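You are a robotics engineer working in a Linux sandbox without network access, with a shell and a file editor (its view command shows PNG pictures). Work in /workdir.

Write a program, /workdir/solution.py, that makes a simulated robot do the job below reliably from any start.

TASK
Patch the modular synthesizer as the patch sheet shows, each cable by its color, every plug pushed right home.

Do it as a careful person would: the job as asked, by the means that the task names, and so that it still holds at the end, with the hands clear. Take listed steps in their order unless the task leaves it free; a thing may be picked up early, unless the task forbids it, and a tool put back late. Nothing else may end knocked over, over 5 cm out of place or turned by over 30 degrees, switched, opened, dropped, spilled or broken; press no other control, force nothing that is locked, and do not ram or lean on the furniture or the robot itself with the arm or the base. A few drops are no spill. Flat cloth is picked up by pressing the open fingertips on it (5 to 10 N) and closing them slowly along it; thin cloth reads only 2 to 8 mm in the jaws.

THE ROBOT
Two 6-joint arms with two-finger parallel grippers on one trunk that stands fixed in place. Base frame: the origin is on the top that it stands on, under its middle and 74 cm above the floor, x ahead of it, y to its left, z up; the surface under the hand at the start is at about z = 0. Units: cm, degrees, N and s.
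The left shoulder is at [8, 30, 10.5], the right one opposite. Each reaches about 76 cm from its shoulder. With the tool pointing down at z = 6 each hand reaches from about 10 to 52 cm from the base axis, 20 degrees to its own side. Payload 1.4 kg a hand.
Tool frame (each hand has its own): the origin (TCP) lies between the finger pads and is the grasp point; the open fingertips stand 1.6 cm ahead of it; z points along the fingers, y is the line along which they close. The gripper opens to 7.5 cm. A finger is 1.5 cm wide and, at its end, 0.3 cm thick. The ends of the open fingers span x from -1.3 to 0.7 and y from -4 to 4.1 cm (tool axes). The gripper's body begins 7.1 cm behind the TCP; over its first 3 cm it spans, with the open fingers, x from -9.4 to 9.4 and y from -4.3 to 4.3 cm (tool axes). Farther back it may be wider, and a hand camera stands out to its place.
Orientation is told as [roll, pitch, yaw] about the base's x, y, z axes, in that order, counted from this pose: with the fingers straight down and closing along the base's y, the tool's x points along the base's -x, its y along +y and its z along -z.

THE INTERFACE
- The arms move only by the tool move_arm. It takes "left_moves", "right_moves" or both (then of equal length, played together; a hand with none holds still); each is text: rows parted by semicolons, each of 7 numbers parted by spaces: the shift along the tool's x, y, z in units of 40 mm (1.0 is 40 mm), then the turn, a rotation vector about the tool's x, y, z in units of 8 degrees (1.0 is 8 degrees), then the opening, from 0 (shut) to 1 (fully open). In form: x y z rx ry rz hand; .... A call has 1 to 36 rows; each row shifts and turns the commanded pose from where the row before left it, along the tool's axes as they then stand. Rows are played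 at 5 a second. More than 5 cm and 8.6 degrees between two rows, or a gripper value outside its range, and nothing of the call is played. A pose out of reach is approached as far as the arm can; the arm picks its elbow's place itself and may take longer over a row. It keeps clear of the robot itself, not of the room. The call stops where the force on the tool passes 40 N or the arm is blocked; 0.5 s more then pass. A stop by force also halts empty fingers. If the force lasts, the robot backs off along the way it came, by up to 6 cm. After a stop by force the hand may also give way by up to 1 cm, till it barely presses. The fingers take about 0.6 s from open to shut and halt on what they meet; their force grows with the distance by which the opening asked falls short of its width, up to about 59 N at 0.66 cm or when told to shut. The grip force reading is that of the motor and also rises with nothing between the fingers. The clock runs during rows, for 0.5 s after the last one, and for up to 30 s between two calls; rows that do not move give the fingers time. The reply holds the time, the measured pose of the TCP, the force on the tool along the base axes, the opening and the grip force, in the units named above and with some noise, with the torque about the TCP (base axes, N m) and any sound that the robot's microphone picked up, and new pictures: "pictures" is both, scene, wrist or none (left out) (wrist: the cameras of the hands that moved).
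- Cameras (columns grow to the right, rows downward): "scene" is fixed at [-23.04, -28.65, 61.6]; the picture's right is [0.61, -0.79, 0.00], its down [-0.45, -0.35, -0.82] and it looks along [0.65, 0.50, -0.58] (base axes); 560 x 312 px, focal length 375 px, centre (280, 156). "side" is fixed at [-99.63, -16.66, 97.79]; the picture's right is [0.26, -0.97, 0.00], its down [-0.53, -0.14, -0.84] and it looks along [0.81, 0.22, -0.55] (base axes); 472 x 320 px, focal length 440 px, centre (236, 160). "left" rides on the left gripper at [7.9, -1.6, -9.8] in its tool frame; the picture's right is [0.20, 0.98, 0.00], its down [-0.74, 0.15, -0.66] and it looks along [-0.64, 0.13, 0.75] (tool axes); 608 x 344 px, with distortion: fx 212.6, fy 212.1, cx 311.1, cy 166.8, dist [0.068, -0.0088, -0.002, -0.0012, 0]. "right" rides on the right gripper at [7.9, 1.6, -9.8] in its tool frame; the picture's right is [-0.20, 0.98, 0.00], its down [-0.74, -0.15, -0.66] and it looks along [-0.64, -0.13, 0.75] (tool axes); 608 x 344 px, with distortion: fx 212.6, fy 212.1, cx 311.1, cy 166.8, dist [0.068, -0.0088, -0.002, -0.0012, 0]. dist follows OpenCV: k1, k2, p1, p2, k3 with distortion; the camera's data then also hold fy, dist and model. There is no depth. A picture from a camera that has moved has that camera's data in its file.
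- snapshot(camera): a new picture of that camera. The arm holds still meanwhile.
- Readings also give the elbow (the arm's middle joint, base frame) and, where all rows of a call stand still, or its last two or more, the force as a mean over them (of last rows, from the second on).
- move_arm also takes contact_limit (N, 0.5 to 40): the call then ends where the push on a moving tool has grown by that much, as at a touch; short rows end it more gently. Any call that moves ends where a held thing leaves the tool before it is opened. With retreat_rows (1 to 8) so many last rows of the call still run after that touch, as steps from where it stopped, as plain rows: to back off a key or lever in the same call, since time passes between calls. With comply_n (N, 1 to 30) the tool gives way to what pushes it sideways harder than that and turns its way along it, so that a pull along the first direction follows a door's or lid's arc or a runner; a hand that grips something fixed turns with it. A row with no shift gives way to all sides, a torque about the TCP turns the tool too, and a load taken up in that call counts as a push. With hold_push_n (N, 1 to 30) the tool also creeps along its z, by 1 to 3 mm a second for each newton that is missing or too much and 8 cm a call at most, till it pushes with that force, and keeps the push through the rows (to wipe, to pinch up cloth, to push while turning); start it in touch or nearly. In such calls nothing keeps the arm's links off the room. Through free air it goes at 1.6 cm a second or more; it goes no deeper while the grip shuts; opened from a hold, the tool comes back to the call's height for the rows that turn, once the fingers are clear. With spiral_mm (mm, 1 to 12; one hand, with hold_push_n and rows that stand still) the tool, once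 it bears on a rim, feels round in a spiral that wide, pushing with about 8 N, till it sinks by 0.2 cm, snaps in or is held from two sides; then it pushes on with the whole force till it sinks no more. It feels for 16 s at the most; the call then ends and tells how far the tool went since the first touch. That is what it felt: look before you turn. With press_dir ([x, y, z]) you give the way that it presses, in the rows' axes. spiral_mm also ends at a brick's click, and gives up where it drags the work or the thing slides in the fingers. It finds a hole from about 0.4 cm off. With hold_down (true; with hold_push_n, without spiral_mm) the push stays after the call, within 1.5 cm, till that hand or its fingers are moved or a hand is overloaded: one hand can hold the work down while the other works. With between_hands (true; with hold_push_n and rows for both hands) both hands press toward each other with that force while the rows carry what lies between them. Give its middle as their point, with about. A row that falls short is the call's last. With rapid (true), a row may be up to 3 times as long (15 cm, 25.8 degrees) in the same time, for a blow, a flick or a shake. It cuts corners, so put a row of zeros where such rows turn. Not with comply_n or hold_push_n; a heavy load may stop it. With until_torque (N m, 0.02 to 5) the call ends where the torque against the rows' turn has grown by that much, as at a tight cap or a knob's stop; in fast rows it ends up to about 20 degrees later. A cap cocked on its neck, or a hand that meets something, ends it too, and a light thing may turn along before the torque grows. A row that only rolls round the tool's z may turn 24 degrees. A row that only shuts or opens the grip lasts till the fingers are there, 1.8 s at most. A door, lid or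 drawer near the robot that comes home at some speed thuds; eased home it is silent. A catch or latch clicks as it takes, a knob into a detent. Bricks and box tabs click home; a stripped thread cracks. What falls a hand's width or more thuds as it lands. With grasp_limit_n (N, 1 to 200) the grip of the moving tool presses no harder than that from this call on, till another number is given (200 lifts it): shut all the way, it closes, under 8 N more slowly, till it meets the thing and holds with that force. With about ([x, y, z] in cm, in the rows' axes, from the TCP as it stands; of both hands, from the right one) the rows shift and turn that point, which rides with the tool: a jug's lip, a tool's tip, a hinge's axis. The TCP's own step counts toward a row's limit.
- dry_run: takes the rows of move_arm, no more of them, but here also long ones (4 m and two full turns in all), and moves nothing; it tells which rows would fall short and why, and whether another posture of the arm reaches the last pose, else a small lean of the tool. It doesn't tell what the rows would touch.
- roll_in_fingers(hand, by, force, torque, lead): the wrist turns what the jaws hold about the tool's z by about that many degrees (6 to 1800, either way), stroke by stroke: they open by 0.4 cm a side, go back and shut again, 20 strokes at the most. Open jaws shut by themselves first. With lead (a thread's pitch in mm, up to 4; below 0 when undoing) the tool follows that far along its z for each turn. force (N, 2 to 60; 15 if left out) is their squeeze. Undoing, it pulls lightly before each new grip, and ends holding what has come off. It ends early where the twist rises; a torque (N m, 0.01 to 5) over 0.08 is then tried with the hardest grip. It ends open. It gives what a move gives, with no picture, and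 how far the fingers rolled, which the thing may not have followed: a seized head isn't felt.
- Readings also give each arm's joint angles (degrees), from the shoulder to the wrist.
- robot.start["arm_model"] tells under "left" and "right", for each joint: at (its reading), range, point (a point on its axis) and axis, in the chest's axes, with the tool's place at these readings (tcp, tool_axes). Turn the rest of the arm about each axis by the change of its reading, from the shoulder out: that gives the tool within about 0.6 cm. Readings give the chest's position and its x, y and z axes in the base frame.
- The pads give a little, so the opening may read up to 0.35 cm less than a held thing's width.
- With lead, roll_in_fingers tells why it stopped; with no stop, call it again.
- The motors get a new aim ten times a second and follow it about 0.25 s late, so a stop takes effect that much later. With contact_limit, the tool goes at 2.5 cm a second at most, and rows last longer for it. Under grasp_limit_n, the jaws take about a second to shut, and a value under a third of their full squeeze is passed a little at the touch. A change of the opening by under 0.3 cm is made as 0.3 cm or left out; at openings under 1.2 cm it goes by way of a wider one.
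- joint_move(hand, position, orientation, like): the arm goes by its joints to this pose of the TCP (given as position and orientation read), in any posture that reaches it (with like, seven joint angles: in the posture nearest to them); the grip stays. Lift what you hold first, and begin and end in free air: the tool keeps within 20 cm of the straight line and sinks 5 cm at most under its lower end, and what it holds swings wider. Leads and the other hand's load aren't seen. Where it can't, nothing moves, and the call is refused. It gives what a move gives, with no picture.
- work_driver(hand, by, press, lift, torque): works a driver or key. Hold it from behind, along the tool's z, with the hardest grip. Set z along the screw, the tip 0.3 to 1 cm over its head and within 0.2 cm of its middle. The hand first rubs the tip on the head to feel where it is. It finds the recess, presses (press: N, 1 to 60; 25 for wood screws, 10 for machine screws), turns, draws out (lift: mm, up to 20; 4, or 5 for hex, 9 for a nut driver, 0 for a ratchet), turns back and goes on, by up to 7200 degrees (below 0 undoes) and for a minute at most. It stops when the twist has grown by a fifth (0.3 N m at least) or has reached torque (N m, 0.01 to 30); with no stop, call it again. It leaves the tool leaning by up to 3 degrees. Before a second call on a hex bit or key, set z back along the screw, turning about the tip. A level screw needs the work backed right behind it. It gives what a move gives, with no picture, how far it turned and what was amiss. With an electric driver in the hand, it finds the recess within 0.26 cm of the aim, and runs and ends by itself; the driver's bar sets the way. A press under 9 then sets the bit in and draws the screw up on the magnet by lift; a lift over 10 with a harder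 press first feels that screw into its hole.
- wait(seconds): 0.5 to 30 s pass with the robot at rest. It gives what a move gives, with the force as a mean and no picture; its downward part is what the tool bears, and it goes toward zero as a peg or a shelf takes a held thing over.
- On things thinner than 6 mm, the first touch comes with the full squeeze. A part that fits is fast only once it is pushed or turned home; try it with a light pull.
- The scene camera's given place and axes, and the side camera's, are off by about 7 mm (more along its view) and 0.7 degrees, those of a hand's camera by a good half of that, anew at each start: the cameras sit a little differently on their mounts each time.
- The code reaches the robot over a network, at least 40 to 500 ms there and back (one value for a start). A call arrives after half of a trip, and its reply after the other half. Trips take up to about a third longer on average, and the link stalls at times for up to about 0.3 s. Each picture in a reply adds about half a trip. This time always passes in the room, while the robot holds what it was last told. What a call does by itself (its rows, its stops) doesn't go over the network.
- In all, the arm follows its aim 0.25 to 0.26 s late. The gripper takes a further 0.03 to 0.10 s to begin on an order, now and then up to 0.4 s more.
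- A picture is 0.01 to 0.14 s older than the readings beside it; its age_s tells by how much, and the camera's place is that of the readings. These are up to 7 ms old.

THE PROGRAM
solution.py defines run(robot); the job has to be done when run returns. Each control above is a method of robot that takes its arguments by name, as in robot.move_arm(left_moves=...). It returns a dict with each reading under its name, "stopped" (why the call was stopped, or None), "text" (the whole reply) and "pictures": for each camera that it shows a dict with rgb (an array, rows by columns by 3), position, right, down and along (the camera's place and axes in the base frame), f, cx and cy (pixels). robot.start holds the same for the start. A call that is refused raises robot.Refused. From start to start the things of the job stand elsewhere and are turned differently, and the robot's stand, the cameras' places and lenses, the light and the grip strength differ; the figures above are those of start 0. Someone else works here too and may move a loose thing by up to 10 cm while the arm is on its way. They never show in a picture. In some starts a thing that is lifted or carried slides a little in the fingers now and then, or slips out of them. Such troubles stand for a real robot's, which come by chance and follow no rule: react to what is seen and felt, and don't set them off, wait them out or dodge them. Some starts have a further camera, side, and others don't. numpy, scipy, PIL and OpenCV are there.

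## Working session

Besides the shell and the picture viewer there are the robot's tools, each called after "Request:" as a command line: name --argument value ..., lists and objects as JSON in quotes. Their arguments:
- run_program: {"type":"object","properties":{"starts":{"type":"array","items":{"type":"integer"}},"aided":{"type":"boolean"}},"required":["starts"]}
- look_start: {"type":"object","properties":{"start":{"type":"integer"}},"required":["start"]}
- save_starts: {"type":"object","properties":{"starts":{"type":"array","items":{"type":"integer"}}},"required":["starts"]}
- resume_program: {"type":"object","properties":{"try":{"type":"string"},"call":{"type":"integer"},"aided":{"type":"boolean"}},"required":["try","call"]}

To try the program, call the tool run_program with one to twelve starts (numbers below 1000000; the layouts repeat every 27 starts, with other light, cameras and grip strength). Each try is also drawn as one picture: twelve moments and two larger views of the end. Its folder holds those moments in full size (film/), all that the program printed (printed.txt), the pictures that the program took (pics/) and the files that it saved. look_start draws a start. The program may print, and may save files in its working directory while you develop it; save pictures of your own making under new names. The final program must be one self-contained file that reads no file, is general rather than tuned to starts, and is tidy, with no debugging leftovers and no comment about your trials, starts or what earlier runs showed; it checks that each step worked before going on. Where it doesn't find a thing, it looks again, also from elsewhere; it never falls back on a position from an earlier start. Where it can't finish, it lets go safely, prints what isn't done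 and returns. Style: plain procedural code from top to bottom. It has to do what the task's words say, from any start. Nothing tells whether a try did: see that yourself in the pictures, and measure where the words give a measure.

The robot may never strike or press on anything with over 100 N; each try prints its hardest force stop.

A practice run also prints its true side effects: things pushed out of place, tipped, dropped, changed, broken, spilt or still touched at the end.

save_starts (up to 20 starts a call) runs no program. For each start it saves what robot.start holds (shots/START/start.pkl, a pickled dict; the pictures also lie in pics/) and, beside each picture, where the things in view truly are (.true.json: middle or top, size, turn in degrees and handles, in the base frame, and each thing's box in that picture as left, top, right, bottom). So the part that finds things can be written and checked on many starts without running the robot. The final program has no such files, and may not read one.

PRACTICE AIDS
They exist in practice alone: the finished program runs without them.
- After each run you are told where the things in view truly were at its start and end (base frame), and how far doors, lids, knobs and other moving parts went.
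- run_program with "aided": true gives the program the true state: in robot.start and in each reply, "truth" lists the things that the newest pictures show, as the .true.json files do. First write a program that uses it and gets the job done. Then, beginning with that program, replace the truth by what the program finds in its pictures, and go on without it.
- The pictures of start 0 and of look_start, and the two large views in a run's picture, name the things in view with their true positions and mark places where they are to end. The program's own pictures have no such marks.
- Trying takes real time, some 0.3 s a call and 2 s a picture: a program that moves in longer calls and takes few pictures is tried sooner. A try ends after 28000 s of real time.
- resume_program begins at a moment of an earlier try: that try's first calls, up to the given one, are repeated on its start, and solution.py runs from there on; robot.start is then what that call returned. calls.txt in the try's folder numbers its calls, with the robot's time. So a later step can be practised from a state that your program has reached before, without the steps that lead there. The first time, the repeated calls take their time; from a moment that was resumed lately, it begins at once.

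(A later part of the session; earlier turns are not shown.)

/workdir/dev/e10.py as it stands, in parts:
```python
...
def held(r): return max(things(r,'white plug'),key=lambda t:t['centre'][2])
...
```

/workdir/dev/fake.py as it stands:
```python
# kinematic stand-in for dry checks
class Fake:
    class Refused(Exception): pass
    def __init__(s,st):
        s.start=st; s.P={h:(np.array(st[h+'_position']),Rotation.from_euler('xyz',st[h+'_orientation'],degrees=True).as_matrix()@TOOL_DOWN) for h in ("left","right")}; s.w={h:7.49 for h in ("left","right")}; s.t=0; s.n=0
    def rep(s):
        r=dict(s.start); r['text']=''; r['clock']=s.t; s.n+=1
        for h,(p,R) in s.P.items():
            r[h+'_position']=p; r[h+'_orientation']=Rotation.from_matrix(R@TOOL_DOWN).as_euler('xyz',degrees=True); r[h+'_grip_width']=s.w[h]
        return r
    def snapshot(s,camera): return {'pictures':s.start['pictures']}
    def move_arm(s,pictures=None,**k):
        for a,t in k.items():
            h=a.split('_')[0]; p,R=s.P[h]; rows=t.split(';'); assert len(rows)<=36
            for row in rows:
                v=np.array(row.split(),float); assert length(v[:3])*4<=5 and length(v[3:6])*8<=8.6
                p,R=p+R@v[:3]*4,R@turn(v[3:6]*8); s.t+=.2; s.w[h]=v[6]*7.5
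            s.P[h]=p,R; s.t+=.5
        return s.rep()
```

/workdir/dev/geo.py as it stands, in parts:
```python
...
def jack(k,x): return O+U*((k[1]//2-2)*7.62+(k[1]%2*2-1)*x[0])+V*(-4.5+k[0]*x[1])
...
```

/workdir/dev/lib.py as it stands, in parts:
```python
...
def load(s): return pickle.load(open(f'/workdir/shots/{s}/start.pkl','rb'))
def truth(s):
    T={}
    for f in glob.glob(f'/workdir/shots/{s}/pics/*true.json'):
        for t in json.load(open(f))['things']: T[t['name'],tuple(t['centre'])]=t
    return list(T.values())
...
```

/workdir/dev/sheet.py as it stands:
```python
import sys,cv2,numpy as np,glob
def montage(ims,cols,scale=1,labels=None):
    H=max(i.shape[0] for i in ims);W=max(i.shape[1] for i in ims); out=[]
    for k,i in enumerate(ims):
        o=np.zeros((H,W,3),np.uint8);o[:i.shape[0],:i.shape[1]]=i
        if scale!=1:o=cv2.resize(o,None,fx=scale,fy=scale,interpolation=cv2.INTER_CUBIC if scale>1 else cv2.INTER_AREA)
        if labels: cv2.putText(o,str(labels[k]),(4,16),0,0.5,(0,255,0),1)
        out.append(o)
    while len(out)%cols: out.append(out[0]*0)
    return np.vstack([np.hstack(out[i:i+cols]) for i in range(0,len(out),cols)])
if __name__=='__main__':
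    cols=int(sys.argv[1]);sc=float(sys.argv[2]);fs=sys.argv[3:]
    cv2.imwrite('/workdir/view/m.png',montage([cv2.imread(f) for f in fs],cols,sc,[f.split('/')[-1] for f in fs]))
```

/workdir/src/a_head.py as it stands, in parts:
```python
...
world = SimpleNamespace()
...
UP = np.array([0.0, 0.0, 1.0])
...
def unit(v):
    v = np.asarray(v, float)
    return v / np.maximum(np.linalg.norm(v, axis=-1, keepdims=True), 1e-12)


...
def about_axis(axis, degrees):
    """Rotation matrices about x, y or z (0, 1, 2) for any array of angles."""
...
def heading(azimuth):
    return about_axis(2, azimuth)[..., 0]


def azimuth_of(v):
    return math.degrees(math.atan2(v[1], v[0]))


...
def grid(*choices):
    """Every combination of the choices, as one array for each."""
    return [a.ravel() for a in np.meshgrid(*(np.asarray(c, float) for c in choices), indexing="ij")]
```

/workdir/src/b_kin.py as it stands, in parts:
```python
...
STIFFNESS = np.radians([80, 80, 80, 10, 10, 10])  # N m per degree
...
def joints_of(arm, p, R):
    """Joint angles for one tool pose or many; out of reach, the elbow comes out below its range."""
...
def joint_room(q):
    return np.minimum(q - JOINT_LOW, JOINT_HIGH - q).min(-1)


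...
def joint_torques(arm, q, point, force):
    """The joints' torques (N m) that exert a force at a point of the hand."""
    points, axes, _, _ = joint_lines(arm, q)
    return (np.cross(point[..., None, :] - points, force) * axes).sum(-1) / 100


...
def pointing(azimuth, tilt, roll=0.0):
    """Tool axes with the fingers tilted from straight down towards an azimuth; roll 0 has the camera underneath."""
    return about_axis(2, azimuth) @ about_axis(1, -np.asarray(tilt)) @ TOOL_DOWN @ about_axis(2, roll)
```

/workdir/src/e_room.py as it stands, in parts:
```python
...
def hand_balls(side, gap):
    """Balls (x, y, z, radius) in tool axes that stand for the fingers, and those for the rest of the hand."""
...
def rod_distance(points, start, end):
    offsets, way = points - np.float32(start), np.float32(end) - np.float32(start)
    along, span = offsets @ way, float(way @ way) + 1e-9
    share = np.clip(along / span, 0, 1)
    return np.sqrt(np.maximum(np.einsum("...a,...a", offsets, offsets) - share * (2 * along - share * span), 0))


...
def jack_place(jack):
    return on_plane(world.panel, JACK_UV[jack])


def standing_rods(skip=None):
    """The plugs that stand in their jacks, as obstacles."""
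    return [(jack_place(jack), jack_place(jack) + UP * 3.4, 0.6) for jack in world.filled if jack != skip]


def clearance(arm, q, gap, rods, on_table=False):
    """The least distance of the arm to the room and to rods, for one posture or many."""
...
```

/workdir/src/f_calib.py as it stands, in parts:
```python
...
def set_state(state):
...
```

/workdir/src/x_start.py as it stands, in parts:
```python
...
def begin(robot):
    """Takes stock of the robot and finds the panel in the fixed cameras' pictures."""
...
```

```bash
cd /workdir && cat > src/j_plan.py <<'E'
# ---------------------------------------------------------------- choosing grasps and insertions
# A grasp's slant is the angle between fingers and plug. The tool leans by as much when the plug stands in a jack.

PINCH = np.array([-0.35, 0, 0.8])  # where the plug's axis passes between the pads, in tool axes
LEAD = 0.8  # from there on to the middle of the plug's body
USEFUL_SLANTS = (12, 20, 28, 36, 44, 52, 57, 62)
ANY_SLANTS = tuple(s for s in range(-130, 131, 10) if abs(s) > 5)
FREE_DEPTH = 0.65  # so far the pin slides into a jack before it meets the spring
LAG_LIMIT = np.array([8.8, 8.8, 8.8, 11.8, 11.8, 11.8])  # degrees; a joint that trails more counts as blocked
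FIRM = 30.0  # N


def held_at(slant):
    way = about_axis(1, slant)[..., 2]
    return np.concatenate([PINCH + LEAD * way, way], -1)


def grasp_pose(plug, slant, spin, gap):
    """Tool poses that have a plug between the pads, and how far the table makes them stay short of it."""
    way = plug[3:]
    level = unit(np.cross(UP, way) + 1e-6)
    R = np.column_stack([np.cross(level, way), level, way]) @ about_axis(2, spin) @ about_axis(1, -np.asarray(slant))
    p = plug[:3] - way * LEAD - R @ PINCH
    fingers = hand_balls(1, gap)[0]
    lowest = (p[..., 2:] + R[..., 2, :] @ fingers[:, :3].T - fingers[:, 3]).min(-1)
    short = np.maximum(-0.05 - lowest, 0)
    return p + UP * short[..., None], R, short


def way_out(R):
    """The direction, upwards for the most part, in which open fingers leave a plug."""
    return unit(UP - R[..., 1] * R[..., 2, 1, None] - 0.4 * R[..., 2])


def plug_rod(plug):
    return plug[:3] + plug[3:] * 1.2, plug[:3] - plug[3:] * 1.6, PLUG_RADIUS


def grasps(arm, plug, slants, rods, gap):
    """The ways in which an arm can take a plug: their slants, spins, costs, and postures some way off."""
    slant, spin = grid(slants, np.arange(0, 360, 7.5))
    p, R, short = grasp_pose(plug, slant, spin, gap)
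    q, gate = joints_of(arm, p, R), joints_of(arm, p + 5 * way_out(R), R)
    room = np.minimum(joint_room(q), joint_room(gate) + 2)
    fit = np.flatnonzero((room > 2.5) & (short < 0.35) & (R[:, 2, 2] < -0.3))
    clear = np.minimum(clearance(arm, q[fit], gap, rods, on_table=True), clearance(arm, gate[fit], gap, rods) - 0.5)
    cost = 4 * np.maximum(1 - clear, 0) + 0.2 * np.maximum(10 - room[fit], 0) + 5 * short[fit] + 0.01 * np.abs(q[fit, 4])
    fit, cost = fit[clear > 0.1], cost[clear > 0.1]
    return slant[fit], spin[fit], cost, gate[fit]


def upright_pose(held, tip, azimuth):
    """Tool poses that stand the held plug upright with its tip at a place."""
    way = held[3:]
    side = unit([0, 1, 0] - way * way[1])
    R = pointing(azimuth, 0) @ np.array([np.cross(side, way), side, way])
    return tip - R @ (held[:3] + TIP * way), R


def strength(arm, q, point):
    """With how many newtons the arm can push down at a point."""
    return (LAG_LIMIT * STIFFNESS / (np.abs(joint_torques(arm, q, point, -UP)) + 1e-6)).min(-1)


def pushing_slant(arm, jack, azimuths):
    """For each azimuth, the slant at which a plug is best pushed home, and the force that is to be had there."""
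    slants, rods, forces = np.array([14, 19, 24, 29, 34, 40]), standing_rods(jack), []
    for slant in slants:
        place = jack_place(jack)
        deep, high = (joints_of(arm, *upright_pose(held_at(slant), place - UP * depth, azimuths)) for depth in (PIN, -2))
        fit = (joint_room(deep) > 5) & (joint_room(high) > 2) & (clearance(arm, deep, 2.6, rods) > 0.2)
        forces.append(np.minimum(strength(arm, deep, place), FIRM + 0.01 * slant) * fit)
    return slants[np.argmax(forces, 0)], np.max(forces, 0)


def insertions(arm, held, jack):
    """The azimuths from which an arm can put the held plug into a jack, and their costs, the best first."""
    place, rods = jack_place(jack), standing_rods(jack)
    facing = azimuth_of(world.panel[1][:, 1])
    azimuth = facing + np.arange(-80, 81, 8)
    p, R = upright_pose(held, place - UP * FREE_DEPTH, azimuth)
    q, gate = joints_of(arm, p, R), joints_of(arm, p + UP * 5, R)
    room = np.minimum(joint_room(q), joint_room(gate) + 2)
    clear = np.minimum(clearance(arm, q, 2.6, rods), clearance(arm, gate, 1.2, rods) - 0.5)
    force = pushing_slant(arm, jack, azimuth)[1]
    sight = place + (p + UP + R @ arm.mount[0] - place)[:, None] * np.linspace(0.1, 0.9, 17)[:, None]
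    hidden = sum(rod_distance(sight, a, b + UP * 2).min(1) < 1.1 for a, b, _ in rods)
    cost = (4 * np.maximum(1 - clear, 0) + 0.2 * np.maximum(10 - room, 0) + 0.5 * np.maximum(FIRM - force, 0) + 1.5 * hidden
            + 0.025 * np.abs(q[:, 4]) + 0.02 * np.abs(azimuth - facing))
    order = [i for i in np.argsort(cost) if room[i] > 3 and clear[i] > 0.2 and force[i] > 17]
    return azimuth[order], cost[order]


def insertion_costs(arm, jack):
    """What it costs an arm to insert a plug that it holds at each useful slant."""
    costs = {slant: insertions(arm, held_at(slant), jack)[1] for slant in USEFUL_SLANTS}
    return {slant: cost[0] + 0.05 * abs(slant - 24) for slant, cost in costs.items() if len(cost)}


E
cat > dev/t18.py <<'E'
from lib import *
PATCH={'yellow':(0,2),'red':(2,4),'green':(1,6),'blue':(4,8),'white':(6,9)}
direct=0; t0=time.time()
for s in range(27):
    st=load(s); begin(Fake(st)); T=truth(s); sy=[t for t in T if 'synth' in t['name']]
    if sy: set_state(np.r_[sy[0]['centre'][:2],sy[0]['yaw'],world.state[3:]])
    line=f'{s:2d} {world.state[2]:4.0f}'
    for c,(o,i) in PATCH.items():
        P=[np.r_[np.array(t['centre'])-.2*heading(t['yaw']-90),heading(t['yaw']-90)] for t in T if t['name']==c+' plug']
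        best=99; anyc=99; who='-'
        ic={a.name:insertion_costs(a,('out',o)) for a in ARMS}
        for a in ARMS:
            for k,p in enumerate(P):
                rods=[plug_rod(x) for j,x in enumerate(P) if j!=k]
                if ic[a.name]:
                    sl,sp,co,g=grasps(a,p,list(ic[a.name]),rods,3.0)
                    if len(sl):
                        v=min(co+[ic[a.name][x] for x in sl])
                        if v<best: best=v; who=a.name[0]
                sl,sp,co,g=grasps(a,p,ANY_SLANTS,rods,3.0)
                if len(sl): anyc=min(anyc,co.min())
        world.filled[('out',o)]=c
        second=[insertion_costs(a,('in',i)) for a in ARMS]
        world.filled[('in',i)]=c; direct+=best<99
        f=lambda d,k: f'{d[k]:.0f}' if k in d else '-'
        line+=f' | {c[0]} {who}{best:2.0f} {anyc:2.0f} o{f(ic["left"],57)}/{f(ic["right"],57)} i{f(second[0],28)}/{f(second[1],28)}'
    print(line)
print(direct,time.time()-t0)
E
cd dev && python3 t18.py
```

```text
 0 -135 | y -99  0 o3/- i1/- | r -99  1 o2/- i0/- | g -99  0 o2/- i0/3 | b l 2  0 o2/7 i0/1 | w l 2  0 o2/5 i0/1
 1  -39 | y -99  0 o4/2 i3/0 | r l 5  0 o5/2 i-/1 | g r 2  0 o6/2 i-/2 | b r 2  0 o7/2 i-/3 | w -99  0 o-/3 i-/5
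 2  -86 | y -99  0 o3/2 i4/1 | r l 5  0 o5/2 i-/0 | g r 3  0 o4/3 i-/0 | b r 3  0 o7/3 i-/0 | w r 3  0 o-/3 i-/0
 3  -41 | y -99  0 o5/3 i6/0 | r l 8  0 o7/2 i-/1 | g r 5  0 o8/2 i-/1 | b -99  0 o-/2 i-/3 | w r 5  0 o-/3 i-/4
 4 -141 | y -99  0 o3/- i1/- | r -99  2 o2/- i0/5 | g l 5  0 o3/- i0/3 | b l 4  0 o2/7 i0/2 | w -99  0 o2/5 i0/2
 5  -91 | y l 2  0 o2/- i2/- | r l 4  0 o3/7 i3/- | g -99  0 o2/9 i-/3 | b -99  0 o4/5 i-/2 | w r 5  0 o5/4 i-/1
 6  -45 | y r 2  0 o5/2 i5/0 | r r 2  0 o7/2 i-/1 | g l 8  0 o8/2 i-/2 | b -99  0 o-/2 i-/3 | w -99  0 o-/2 i-/4
 7  -91 | y -99  0 o2/10 i2/- | r l 3  0 o3/6 i3/4 | g l 2  0 o2/7 i-/2 | b -99  0 o4/5 i-/1 | w -99  0 o6/3 i-/1
 8  -99 | y -99  0 o3/6 i3/3 | r -99  0 o4/4 i-/2 | g l 5  0 o4/5 i-/1 | b r 3  0 o5/2 i-/0 | w -99  0 o8/2 i-/0
 9  -45 | y -99  0 o4/2 i4/0 | r r 2  0 o6/2 i-/1 | g r 3  0 o6/2 i-/2 | b r 2  0 o10/2 i-/3 | w r 4  0 o-/3 i-/4
10  -91 | y r 3  0 o6/2 i-/0 | r l10  0 o10/2 i-/0 | g l 8  0 o8/2 i-/0 | b r 2  0 o-/2 i-/0 | w -99  0 o-/2 i-/0
11 -136 | y l 4  0 o2/- i1/- | r l 3  1 o2/- i0/5 | g -99  0 o2/- i0/2 | b r 7  0 o2/7 i0/1 | w r 6  0 o2/5 i0/1
12  -48 | y r 2  0 o4/2 i3/0 | r -99  0 o5/2 i-/0 | g l 5  0 o5/2 i-/1 | b r 2  0 o7/2 i-/3 | w -99  0 o-/2 i-/3
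13  -47 | y r 3  0 o5/2 i-/0 | r r 2  0 o7/2 i-/1 | g l 8  0 o8/2 i-/1 | b -99 99 o-/2 i-/3 | w -99  1 o-/2 i-/4
14  -43 | y l 5  0 o5/2 i6/0 | r -99  1 o7/2 i-/1 | g r 2  0 o8/2 i-/2 | b -99 99 o-/2 i-/4 | w -99  0 o-/3 i-/-
15  -48 | y r 2  0 o4/2 i4/0 | r r 2  0 o6/2 i-/0 | g l 6  0 o5/2 i-/2 | b -99  2 o9/2 i-/3 | w -99  0 o-/2 i-/4
16  -45 | y r 2  0 o4/2 i5/0 | r r 2  0 o7/2 i-/1 | g l11  0 o7/2 i-/1 | b -99 99 o13/2 i-/3 | w -99  0 o-/2 i-/3
17  -52 | y r 2  0 o3/2 i3/1 | r l 5  0 o5/2 i-/1 | g r 3  0 o3/2 i-/2 | b -99  0 o7/2 i-/2 | w -99  1 o-/2 i-/3
18  -89 | y l 2  0 o2/6 i3/- | r l 7  0 o4/5 i4/3 | g l 5  0 o3/6 i-/2 | b -99  0 o5/4 i-/1 | w r 3  0 o6/2 i-/1
19  -49 | y -99  0 o3/2 i3/0 | r -99 99 o5/2 i-/1 | g -99 99 o4/2 i-/2 | b -99  2 o7/2 i-/3 | w -99  0 o-/2 i-/3
20  -87 | y r 3  0 o6/2 i-/0 | r -99  0 o-/2 i-/0 | g r 3  0 o7/2 i-/0 | b r 4  0 o-/2 i-/1 | w -99  0 o-/2 i-/1
21  -88 | y l 2  0 o2/- i1/- | r -99  0 o2/8 i2/- | g l 5  0 o2/- i4/3 | b r 6  0 o3/6 i-/2 | w -99  0 o5/4 i-/2
22  -45 | y -99  0 o4/2 i1/0 | r l 4  0 o4/2 i4/0 | g l 7  0 o5/2 i-/0 | b -99  0 o6/2 i-/1 | w -99  0 o9/2 i-/2
23 -135 | y l 7  0 o3/- i1/- | r -99 99 o2/- i0/- | g -99  0 o2/- i0/3 | b l 3  0 o2/7 i0/1 | w -99  0 o2/5 i0/1
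24 -132 | y -99  0 o2/- i1/- | r -99  2 o2/- i0/- | g l 5  1 o3/- i0/3 | b l 6  0 o2/8 i0/1 | w r 8  1 o2/6 i0/1
25  -88 | y r 4  0 o6/2 i-/0 | r -99 99 o-/2 i-/0 | g r 4  0 o7/2 i-/0 | b r 2  0 o-/2 i-/0 | w -99  0 o-/2 i-/1
26  -44 | y -99  0 o4/2 i3/0 | r l 6  0 o5/2 i-/1 | g l 5  0 o5/2 i-/2 | b -99  3 o7/2 i-/3 | w -99  0 o-/2 i-/4
75 38.39420771598816
```

```bash
cd /workdir && ls -la . src dev && wc -l src/*
```

```text
.:
total 84
drwxr-xr-x 10 agent agent  4096 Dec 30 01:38 .
drwxr-xr-x 22 root  root   4096 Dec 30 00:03 ..
drwxr-xr-x  2 agent agent  4096 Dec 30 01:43 dev
drwxr-xr-x  2 agent agent  4096 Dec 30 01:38 old
drwxr-xr-x  2 agent agent  4096 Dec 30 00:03 pics
drwxr-xr-x 29 agent agent  4096 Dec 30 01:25 runs
drwxr-xr-x 42 agent agent  4096 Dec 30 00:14 shots
-rw-r--r--  1 agent agent 37283 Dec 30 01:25 solution.py
drwxr-xr-x  2 agent agent  4096 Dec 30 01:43 src
drwxr-xr-x  3 agent agent  4096 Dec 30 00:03 start0
drwxr-xr-x  2 agent agent  4096 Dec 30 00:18 view

dev:
total 43596
drwxr-xr-x  2 agent agent     4096 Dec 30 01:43 .
drwxr-xr-x 10 agent agent     4096 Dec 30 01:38 ..
-rw-r--r--  1 agent agent 14478823 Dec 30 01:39 022_start0.pkl
-rw-r--r--  1 agent agent 14907121 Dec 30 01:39 022_start1.pkl
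-rw-r--r--  1 agent agent 14906435 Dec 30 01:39 022_start5.pkl
-rw-r--r--  1 agent agent     4894 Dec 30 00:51 base.py
-rw-r--r--  1 agent agent      461 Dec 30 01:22 build.py
-rw-r--r--  1 agent agent    12415 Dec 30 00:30 cal5.pkl
-rw-r--r--  1 agent agent      290 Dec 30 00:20 chk.py
-rw-r--r--  1 agent agent     1153 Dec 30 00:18 e1.py
-rw-r--r--  1 agent agent     1986 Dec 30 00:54 e10.py
-rw-r--r--  1 agent agent      633 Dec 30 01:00 e11.py
-rw-r--r--  1 agent agent      733 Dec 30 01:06 e12.py
-rw-r--r--  1 agent agent     1371 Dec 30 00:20 e2.py
-rw-r--r--  1 agent agent      963 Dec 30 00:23 e3.py
-rw-r--r--  1 agent agent     1459 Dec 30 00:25 e4.py
-rw-r--r--  1 agent agent   123077 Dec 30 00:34 e5.pkl
-rw-r--r--  1 agent agent     1326 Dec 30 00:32 e5.py
-rw-r--r--  1 agent agent     2641 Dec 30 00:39 e6.py
-rw-r--r--  1 agent agent     1422 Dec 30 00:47 e7.py
-rw-r--r--  1 agent agent     1348 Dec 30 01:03 e8.py
-rw-r--r--  1 agent agent     2546 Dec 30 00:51 e9.py
-rw-r--r--  1 agent agent     1079 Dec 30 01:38 fake.py
-rw-r--r--  1 agent agent     1546 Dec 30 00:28 fing.py
-rw-r--r--  1 agent agent     2679 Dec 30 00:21 geo.py
-rw-r--r--  1 agent agent      973 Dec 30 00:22 geo2.py
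-rw-r--r--  1 agent agent     3833 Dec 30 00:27 kin.py
-rw-r--r--  1 agent agent     2290 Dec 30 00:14 lay.py
-rw-r--r--  1 agent agent     2790 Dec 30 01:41 lib.py
-rw-r--r--  1 agent agent      734 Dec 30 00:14 mont.py
-rw-r--r--  1 agent agent      793 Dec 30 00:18 sheet.py
-rw-r--r--  1 agent agent      790 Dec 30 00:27 stiff.py
-rw-r--r--  1 agent agent      927 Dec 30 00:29 t1.py
-rw-r--r--  1 agent agent      485 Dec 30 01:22 t10.py
-rw-r--r--  1 agent agent      265 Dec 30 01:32 t11.py
-rw-r--r--  1 agent agent     1483 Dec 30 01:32 t12.py
-rw-r--r--  1 agent agent     2894 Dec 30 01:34 t13.py
-rw-r--r--  1 agent agent     1154 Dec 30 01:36 t14.py
-rw-r--r--  1 agent agent      715 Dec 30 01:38 t15.py
-rw-r--r--  1 agent agent     2077 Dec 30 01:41 t16.py
-rw-r--r--  1 agent agent     1314 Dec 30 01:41 t17.py
-rw-r--r--  1 agent agent     1462 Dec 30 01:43 t18.py
-rw-r--r--  1 agent agent      637 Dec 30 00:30 t2.py
-rw-r--r--  1 agent agent     1195 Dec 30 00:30 t3.py
-rw-r--r--  1 agent agent     1126 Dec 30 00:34 t4.py
-rw-r--r--  1 agent agent      495 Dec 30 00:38 t5.py
-rw-r--r--  1 agent agent      513 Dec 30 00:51 t6.py
-rw-r--r--  1 agent agent      632 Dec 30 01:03 t7.py
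-rw-r--r--  1 agent agent     1193 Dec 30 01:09 t8.py
-rw-r--r--  1 agent agent      330 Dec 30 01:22 t9.py
-rw-r--r--  1 agent agent     1565 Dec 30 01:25 wrap.py
-rw-r--r--  1 agent agent     1451 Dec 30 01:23 x1.py
-rw-r--r--  1 agent agent     1338 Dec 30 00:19 z1.py

src:
total 76
drwxr-xr-x  2 agent agent 4096 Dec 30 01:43 .
drwxr-xr-x 10 agent agent 4096 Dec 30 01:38 ..
-rw-r--r--  1 agent agent 1960 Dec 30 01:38 a_head.py
-rw-r--r--  1 agent agent 3374 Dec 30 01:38 b_kin.py
-rw-r--r--  1 agent agent 2421 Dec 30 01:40 c_cam.py
-rw-r--r--  1 agent agent 7065 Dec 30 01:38 d_panel.py
-rw-r--r--  1 agent agent 7475 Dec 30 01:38 e_room.py
-rw-r--r--  1 agent agent 3249 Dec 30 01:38 f_calib.py
-rw-r--r--  1 agent agent 6347 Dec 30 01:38 g_move.py
-rw-r--r--  1 agent agent 2610 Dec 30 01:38 h_look.py
-rw-r--r--  1 agent agent 9257 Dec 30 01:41 i_plug.py
-rw-r--r--  1 agent agent 5099 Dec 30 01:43 j_plan.py
-rw-r--r--  1 agent agent 1464 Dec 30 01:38 x_start.py
   68 src/a_head.py
   75 src/b_kin.py
   58 src/c_cam.py
  146 src/d_panel.py
  156 src/e_room.py
   75 src/f_calib.py
  143 src/g_move.py
   56 src/h_look.py
  168 src/i_plug.py
   99 src/j_plan.py
   26 src/x_start.py
 1070 total
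```

```bash
cd /workdir && cat src/a_head.py src/b_kin.py src/c_cam.py src/d_panel.py
```

```text
"""Patches the modular synthesizer as its patch sheet shows. Units: cm, degrees, N."""
import math
from functools import lru_cache
from itertools import product
from types import SimpleNamespace

import cv2
import numpy as np
from scipy.optimize import least_squares
from scipy.sparse.csgraph import dijkstra
from scipy.spatial.transform import Rotation

# What is known of the room, and of each arm, as the job goes on.
world = SimpleNamespace()
LEFT, RIGHT = ARMS = SimpleNamespace(name="left", side=1), SimpleNamespace(name="right", side=-1)

# ---------------------------------------------------------------- geometry

UP = np.array([0.0, 0.0, 1.0])
TOOL_DOWN = np.diag([-1.0, 1.0, -1.0])


def unit(v):
    v = np.asarray(v, float)
    return v / np.maximum(np.linalg.norm(v, axis=-1, keepdims=True), 1e-12)


def turn(vector):
    """Rotation matrix of a rotation vector in degrees."""
    return cv2.Rodrigues(np.radians(np.asarray(vector, float)))[0]


def turn_of(matrix):
    return Rotation.from_matrix(matrix).as_rotvec(degrees=True)


def about_axis(axis, degrees):
    """Rotation matrices about x, y or z (0, 1, 2) for any array of angles."""
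    cos, sin = np.cos(np.radians(degrees)), np.sin(np.radians(degrees))
    a, b = (axis + 1) % 3, (axis + 2) % 3
    matrix = np.zeros(np.shape(degrees) + (3, 3))
    matrix[..., axis, axis] = 1
    matrix[..., a, a] = matrix[..., b, b] = cos
    matrix[..., b, a], matrix[..., a, b] = sin, -sin
    return matrix


def heading(azimuth):
    return about_axis(2, azimuth)[..., 0]


def azimuth_of(v):
    return math.degrees(math.atan2(v[1], v[0]))


def angle_between(a, b):
    return np.degrees(np.arccos(np.clip((unit(a) * unit(b)).sum(-1), -1, 1)))


def length(v):
    return np.linalg.norm(v, axis=-1)


def grid(*choices):
    """Every combination of the choices, as one array for each."""
    return [a.ravel() for a in np.meshgrid(*(np.asarray(c, float) for c in choices), indexing="ij")]


# ---------------------------------------------------------------- kinematics
# Joints: base yaw, shoulder, elbow, wrist pitch, wrist side (0 is straight), roll.

JOINT_AXIS = (2, 1, 1, 1, 0, 2)
LINKS = np.array([[2, 0, 0], [0, 0, 26.4], [-6, 0, 24.5], [0, 0, 7.4], [0, 0, 0], [4.4, 0, 16.63]])
LINK_WEIGHT = np.array([0, 12, 9, 4.5, 4, 7.5])  # N
LINK_MIDDLE = np.array([[0, 0, 0], [0, 0, -13], [0, 0, -12], [-3, 0, -1], [0, 0, 3], [-3.5, 0, -9]])
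JOINT_LOW = np.array([-148, -55, 16, -88, -80, -118.0])
JOINT_HIGH = np.array([148, 110, 160, 88, 80, 118.0])
STIFFNESS = np.radians([80, 80, 80, 10, 10, 10])  # N m per degree


def chain(arm, q):
    """The end and the axes of each link, for one set of joint angles or many."""
    place, axes, places, frames = arm.base, arm.axes, [], []
    for j in range(6):
        axes = axes @ about_axis(JOINT_AXIS[j], q[..., j])
        place = place + axes @ LINKS[j]
        places.append(place)
        frames.append(axes)
    return np.stack(places, -2), np.stack(frames, -3)


def tool_pose(arm, q):
    places, frames = chain(arm, q)
    return places[..., 5, :], frames[..., 5, :, :]


def joints_of(arm, p, R):
    """Joint angles for one tool pose or many; out of reach, the elbow comes out below its range."""
    wrist = (p - R @ LINKS[5] - arm.base) @ arm.axes
    yaw = np.arctan2(wrist[..., 1], wrist[..., 0])
    local = about_axis(2, -np.degrees(yaw)) @ arm.axes.T @ R
    side = np.arcsin(np.clip(-local[..., 1, 2], -1, 1))
    pitch = np.arctan2(local[..., 0, 2], local[..., 2, 2]) % (2 * np.pi)
    roll = np.arctan2(local[..., 1, 0], local[..., 1, 1])
    out = length(wrist[..., :2]) - LINKS[0, 0] - LINKS[3, 2] * np.sin(pitch)
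    up = wrist[..., 2] - LINKS[3, 2] * np.cos(pitch)
    upper, fore = length(LINKS[1]), length(LINKS[2])
    bend = np.arccos(np.clip((out ** 2 + up ** 2 - upper ** 2 - fore ** 2) / (2 * upper * fore), -1, 1))
    shoulder = np.arctan2(out, up) - np.arctan2(fore * np.sin(bend), upper + fore * np.cos(bend))
    elbow = bend + math.atan2(-LINKS[2, 0], LINKS[2, 2])
    return np.degrees(np.stack([yaw, shoulder, elbow, pitch - shoulder - elbow, side, roll], -1))


def joint_room(q):
    return np.minimum(q - JOINT_LOW, JOINT_HIGH - q).min(-1)


def joint_lines(arm, q):
    """A point on each joint's axis, the axis, and the links' ends and frames."""
    places, frames = chain(arm, q)
    points = places - np.einsum("...jab,jb->...ja", frames, LINKS)
    axes = np.stack([frames[..., j, :, JOINT_AXIS[j]] for j in range(6)], -2)
    return points, axes, places, frames


def joint_torques(arm, q, point, force):
    """The joints' torques (N m) that exert a force at a point of the hand."""
    points, axes, _, _ = joint_lines(arm, q)
    return (np.cross(point[..., None, :] - points, force) * axes).sum(-1) / 100


def gravity_torques(arm, q):
    points, axes, places, frames = joint_lines(arm, q)
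    middles = places + np.einsum("jab,jb->ja", frames, LINK_MIDDLE)
    levers = np.array([LINK_WEIGHT[j:] @ (middles[j:] - points[j]) for j in range(6)])
    return (np.cross(levers, -UP) * axes).sum(-1) / 100


def pointing(azimuth, tilt, roll=0.0):
    """Tool axes with the fingers tilted from straight down towards an azimuth; roll 0 has the camera underneath."""
    return about_axis(2, azimuth) @ about_axis(1, -np.asarray(tilt)) @ TOOL_DOWN @ about_axis(2, roll)


# ---------------------------------------------------------------- cameras

def view_of(name, picture):
    lens = (picture["f"], picture.get("fy", picture["f"]), picture["cx"], picture["cy"],
            tuple(np.asarray(picture.get("dist", np.zeros(5)), float)))
    axes = np.column_stack([picture["right"], picture["down"], picture["along"]])
    rgb = np.ascontiguousarray(picture["rgb"], np.uint8)
    return {"name": name, "rgb": rgb, "grey": rgb.astype(np.float32).mean(2), "lens": lens,
            "p": np.array(picture["position"], float), "R": Rotation.from_matrix(axes).as_matrix(),
            "free": np.ones(rgb.shape[:2], np.uint8)}


def project(view, points):
    """Pixels of points; those behind or far beside the camera get -1000."""
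    fx, fy, cx, cy, (k1, k2, p1, p2, k3) = view["lens"]
    local = (np.asarray(points, float) - view["p"]) @ view["R"]
    depth = np.maximum(local[..., 2], 1e-3)
    x, y = local[..., 0] / depth, local[..., 1] / depth
    r2 = x * x + y * y
    radial = 1 + r2 * (k1 + r2 * (k2 + r2 * k3))
    pixels = np.stack([cx + fx * (x * radial + 2 * p1 * x * y + p2 * (r2 + 2 * x * x)),
                       cy + fy * (y * radial + p1 * (r2 + 2 * y * y) + 2 * p2 * x * y)], -1)
    pixels[r2 > 4.5] = -1000
    return pixels


def undistort(lens, pixels):
    fx, fy, cx, cy, dist = lens
    matrix = np.array([[fx, 0, cx], [0, fy, cy], [0, 0, 1.0]])
    flat = cv2.undistortPoints(np.asarray(pixels, float).reshape(-1, 1, 2), matrix, np.array(dist))
    return np.column_stack([flat[:, 0], np.ones(len(flat))]).reshape(*np.shape(pixels)[:-1], 3)


def rays(view, pixels):
    return unit(undistort(view["lens"], pixels) @ view["R"].T)


@lru_cache(maxsize=8)
def ray_table(lens, shape, fine):
    rows, columns = (np.mgrid[:shape[0] * fine, :shape[1] * fine] + 0.5) / fine - 0.5
    return undistort(lens, np.stack([columns, rows], -1)).astype(np.float32)


def sample(image, pixels, border=0):
    pixels = np.asarray(pixels, np.float32)
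    values = cv2.remap(image, pixels.reshape(-1, pixels.shape[-2], 2), None, cv2.INTER_LINEAR, borderValue=border)
    return values.reshape(pixels.shape[:-1] + image.shape[2:])


def blur(image, sigma):
    return cv2.GaussianBlur(image, (0, 0), sigma)


def moved(view, change):
    """The view shifted by change[:3] and turned by change[3:]."""
    return dict(view, p=view["p"] + change[:3], R=turn(change[3:]) @ view["R"])


# ---------------------------------------------------------------- the panel
# Panel axes: u along the row of modules, v towards the knobs, from the middle of the face.

MODULES = ("SEQUENCER", "OSCILLATOR", "FILTER", "ENVELOPE", "AMPLIFIER")
MODULE_WIDTH = 7.62
PANEL_HEIGHT = 5.0
ROW_V = {"out": -4.2, "in": -0.3}
JACK_UV = {(row, column): np.array([(column // 2 - 2) * MODULE_WIDTH + (1.8 if column % 2 else -1.8), v])
           for row, v in ROW_V.items() for column in range(10)}
ART_SPAN = np.array([22.0, 8.0])
ART_STEP = 0.04


@lru_cache(maxsize=1)
def panel_art():
    """The panel's face as a grey picture, u to the right and v downwards."""
    u, v = np.meshgrid(*(np.arange(-s, s + 1e-6, ART_STEP) for s in ART_SPAN))
    across = np.abs((u + 2.5 * MODULE_WIDTH) % MODULE_WIDTH - MODULE_WIDTH / 2)
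    beside = np.abs(across - 1.8)
    art = np.full(u.shape, 165, np.float32)
    art[(across < 3.42) & (v > -5.7) & (v < -2.22)] = 45
    art[(beside < 1.15) & (np.abs(v + 3.0) < 0.3)] = 90
    art[(beside < 1.15) & (np.abs(v - 0.87) < 0.28)] = 125
    art[(across < 2.7) & (np.abs(v - 2.45) < 0.35)] = 115
    for row in ROW_V.values():
        art[np.hypot(beside, v - row) < 0.57] = 115
        art[np.hypot(beside, v - row) < 0.2] = 8
    art[np.hypot(across - 3.41, np.abs(v) - 6.07) < 0.22] = 100
    art[np.hypot(beside, v - 5.0) < 0.85] = 20
    art[across > 3.78] = 70
    art[np.abs(u) > 2.5 * MODULE_WIDTH] = 50
    art[v < -6.43] = 25
    art[v > 6.43] = 90
    return blur(art, 0.8)


def on_plane(plane, uv):
    """Base-frame points of (u, v) on a plane, given as its origin and axes."""
    return plane[0] + np.asarray(uv) @ plane[1][:, :2].T


def level_plane(x, y, yaw):
    return np.array([x, y, PANEL_HEIGHT]), turn([0, 0, yaw])


def contrast(image, valid, sigma):
    """Brighter or darker than the surroundings, from -1 to 1; 0 where nothing is seen."""
    level = np.log(image + 12) * valid
    return np.tanh((level - blur(level, sigma) / (blur(valid, sigma) + 1e-3)) / 0.3) * valid


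def flattened(view, plane, span, step):
    """The contrast picture of a plane as the view shows it."""
    u, v = np.meshgrid(*(np.arange(-s, s + 1e-6, step) for s in span))
    pixels = project(view, on_plane(plane, np.stack([u, v], -1)))
    scale = step * view["lens"][0] / np.linalg.norm(plane[0] - view["p"])
    valid = (sample(view["free"].astype(np.float32), pixels) > 0.99).astype(np.float32)
    return contrast(sample(blur(view["grey"], max(0.3, 0.35 * scale)), pixels), valid, 1.5 / step)


@lru_cache(maxsize=4)
def panel_pattern(step):
    u, v = np.meshgrid(*(np.arange(-s, s + 1e-6, step) for s in ART_SPAN))
    art = sample(blur(panel_art(), 0.45 * step / ART_STEP), (np.stack([u, v], -1) + ART_SPAN) / ART_STEP)
    return contrast(art, np.ones_like(art), 1.5 / step) * (v < 4.0)


def best_shift(view, plane, reach, step=0.25):
    """How well, and at what shift within reach, the panel's pattern matches on a plane."""
    pattern = panel_pattern(step)
    scores = cv2.matchTemplate(flattened(view, plane, ART_SPAN + reach, step), pattern, cv2.TM_CCORR)
    _, best, _, where = cv2.minMaxLoc(scores)
    return best / float((pattern * pattern).sum()), np.array(where) * step - reach


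def rendered_panel(view, plane):
    shape = view["grey"].shape
    local = ray_table(view["lens"], shape, 2) @ (view["R"].T @ plane[1]).astype(np.float32)
    eye = ((view["p"] - plane[0]) @ plane[1]).astype(np.float32)
    uv = eye[:2] + local[..., :2] * (eye[2] / np.maximum(-local[..., 2:], 1e-3))
    art = sample(panel_art(), np.clip((uv + ART_SPAN) / ART_STEP, -5, 5000), 60)
    return blur(cv2.resize(art, shape[::-1], interpolation=cv2.INTER_AREA), 0.7)


def peak(scores):
    """Height and sub-pixel place of the best score, or None if it lies on the border."""
    _, best, _, (x, y) = cv2.minMaxLoc(scores)
    if not (0 < x < scores.shape[1] - 1 and 0 < y < scores.shape[0] - 1):
        return None
    offsets = [(a - c) / (2 * min(a - 2 * best + c, -1e-6))
               for a, c in (scores[y, [x - 1, x + 1]], scores[[y - 1, y + 1], x])]
    return best, np.array([x, y]) + offsets


def panel_marks(view, plane, reach, size):
    """Pairs of points on the plane and the pixels where the view shows them."""
    borders = [((k - 2.5) * MODULE_WIDTH, v) for k in range(6) for v in (-5.9, -2.2)]
    marks = np.array([*JACK_UV.values(), *borders])
    expected = rendered_panel(view, plane)
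    corners = project(view, on_plane(plane, marks[:, None] + size * np.array([[1, 0], [0, 1], [-1, 0], [0, -1]])))
    points = on_plane(plane, marks)
    height, width = expected.shape
    found = []
    for point, pixel, box in zip(points, project(view, points), corners):
        x, y = np.round(pixel).astype(int)
        w, h = np.clip(np.ptp(box, axis=0) / 2, 4, 30).astype(int)
        left, right, top, bottom = max(x - w, reach), min(x + w + 1, width - reach), max(y - h, reach), min(y + h + 1, height - reach)
        if right - left < 1.6 * w or bottom - top < 1.6 * h or view["free"][top:bottom, left:right].mean() < 0.9:
            continue
        window = view["grey"][top - reach:bottom + reach, left - reach:right + reach]
        match = peak(cv2.matchTemplate(window, expected[top:bottom, left:right], cv2.TM_CCOEFF_NORMED))
        if match and match[0] > 0.7:
            found.append((point, pixel + match[1] - reach))
    return np.array([f[0] for f in found]), np.array([f[1] for f in found])


def fit_view(view, points, pixels, doubt, slack):
    """Moves the camera, within about doubt (cm, degrees), so that points fall on pixels."""
    weights = np.repeat(1 / np.array(doubt), 3)

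    def misfit(change):
        errors = project(moved(view, change), points) - pixels
        size = np.linalg.norm(errors, axis=1, keepdims=True) / slack + 1e-9
        return np.r_[(errors / slack * np.sqrt(np.log1p(size ** 2)) / size).ravel() * 2, change * weights]

    result = moved(view, least_squares(misfit, np.zeros(6), method="lm", max_nfev=200).x)
    return result, np.linalg.norm(project(result, points) - pixels, axis=1)


def register(view, plane, doubt):
    """The view with its camera's place corrected against the panel, or None."""
    fitted = view
    if doubt[1] > 2:
        trials = [moved(view, np.r_[0, 0, 0, a, b, c]) for a in (-5, 0, 5) for b in (-5, 0, 5) for c in (-4, 0, 4)]
        matches = [best_shift(trial, plane, 5.0) for trial in trials]
        index = max(range(len(trials)), key=lambda i: matches[i][0])
        fitted = moved(trials[index], np.r_[-plane[1][:, :2] @ matches[index][1], 0, 0, 0])
    for reach, size, slack in ((12, 1.8, 3.0), (6, 1.2, 1.2), (3, 0.85, 0.5), (2, 0.85, 0.4)):
        points, pixels = panel_marks(fitted, plane, reach, size)
        if len(points) >= 4:
            fitted, errors = fit_view(fitted, points, pixels, doubt, slack)
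    if len(points) < 7 or (errors < 0.7).sum() < max(7, 0.6 * len(points)):
        return None
    return dict(fitted, marks=(((points - plane[0]) @ plane[1])[errors < 0.7, :2], pixels[errors < 0.7]))
```

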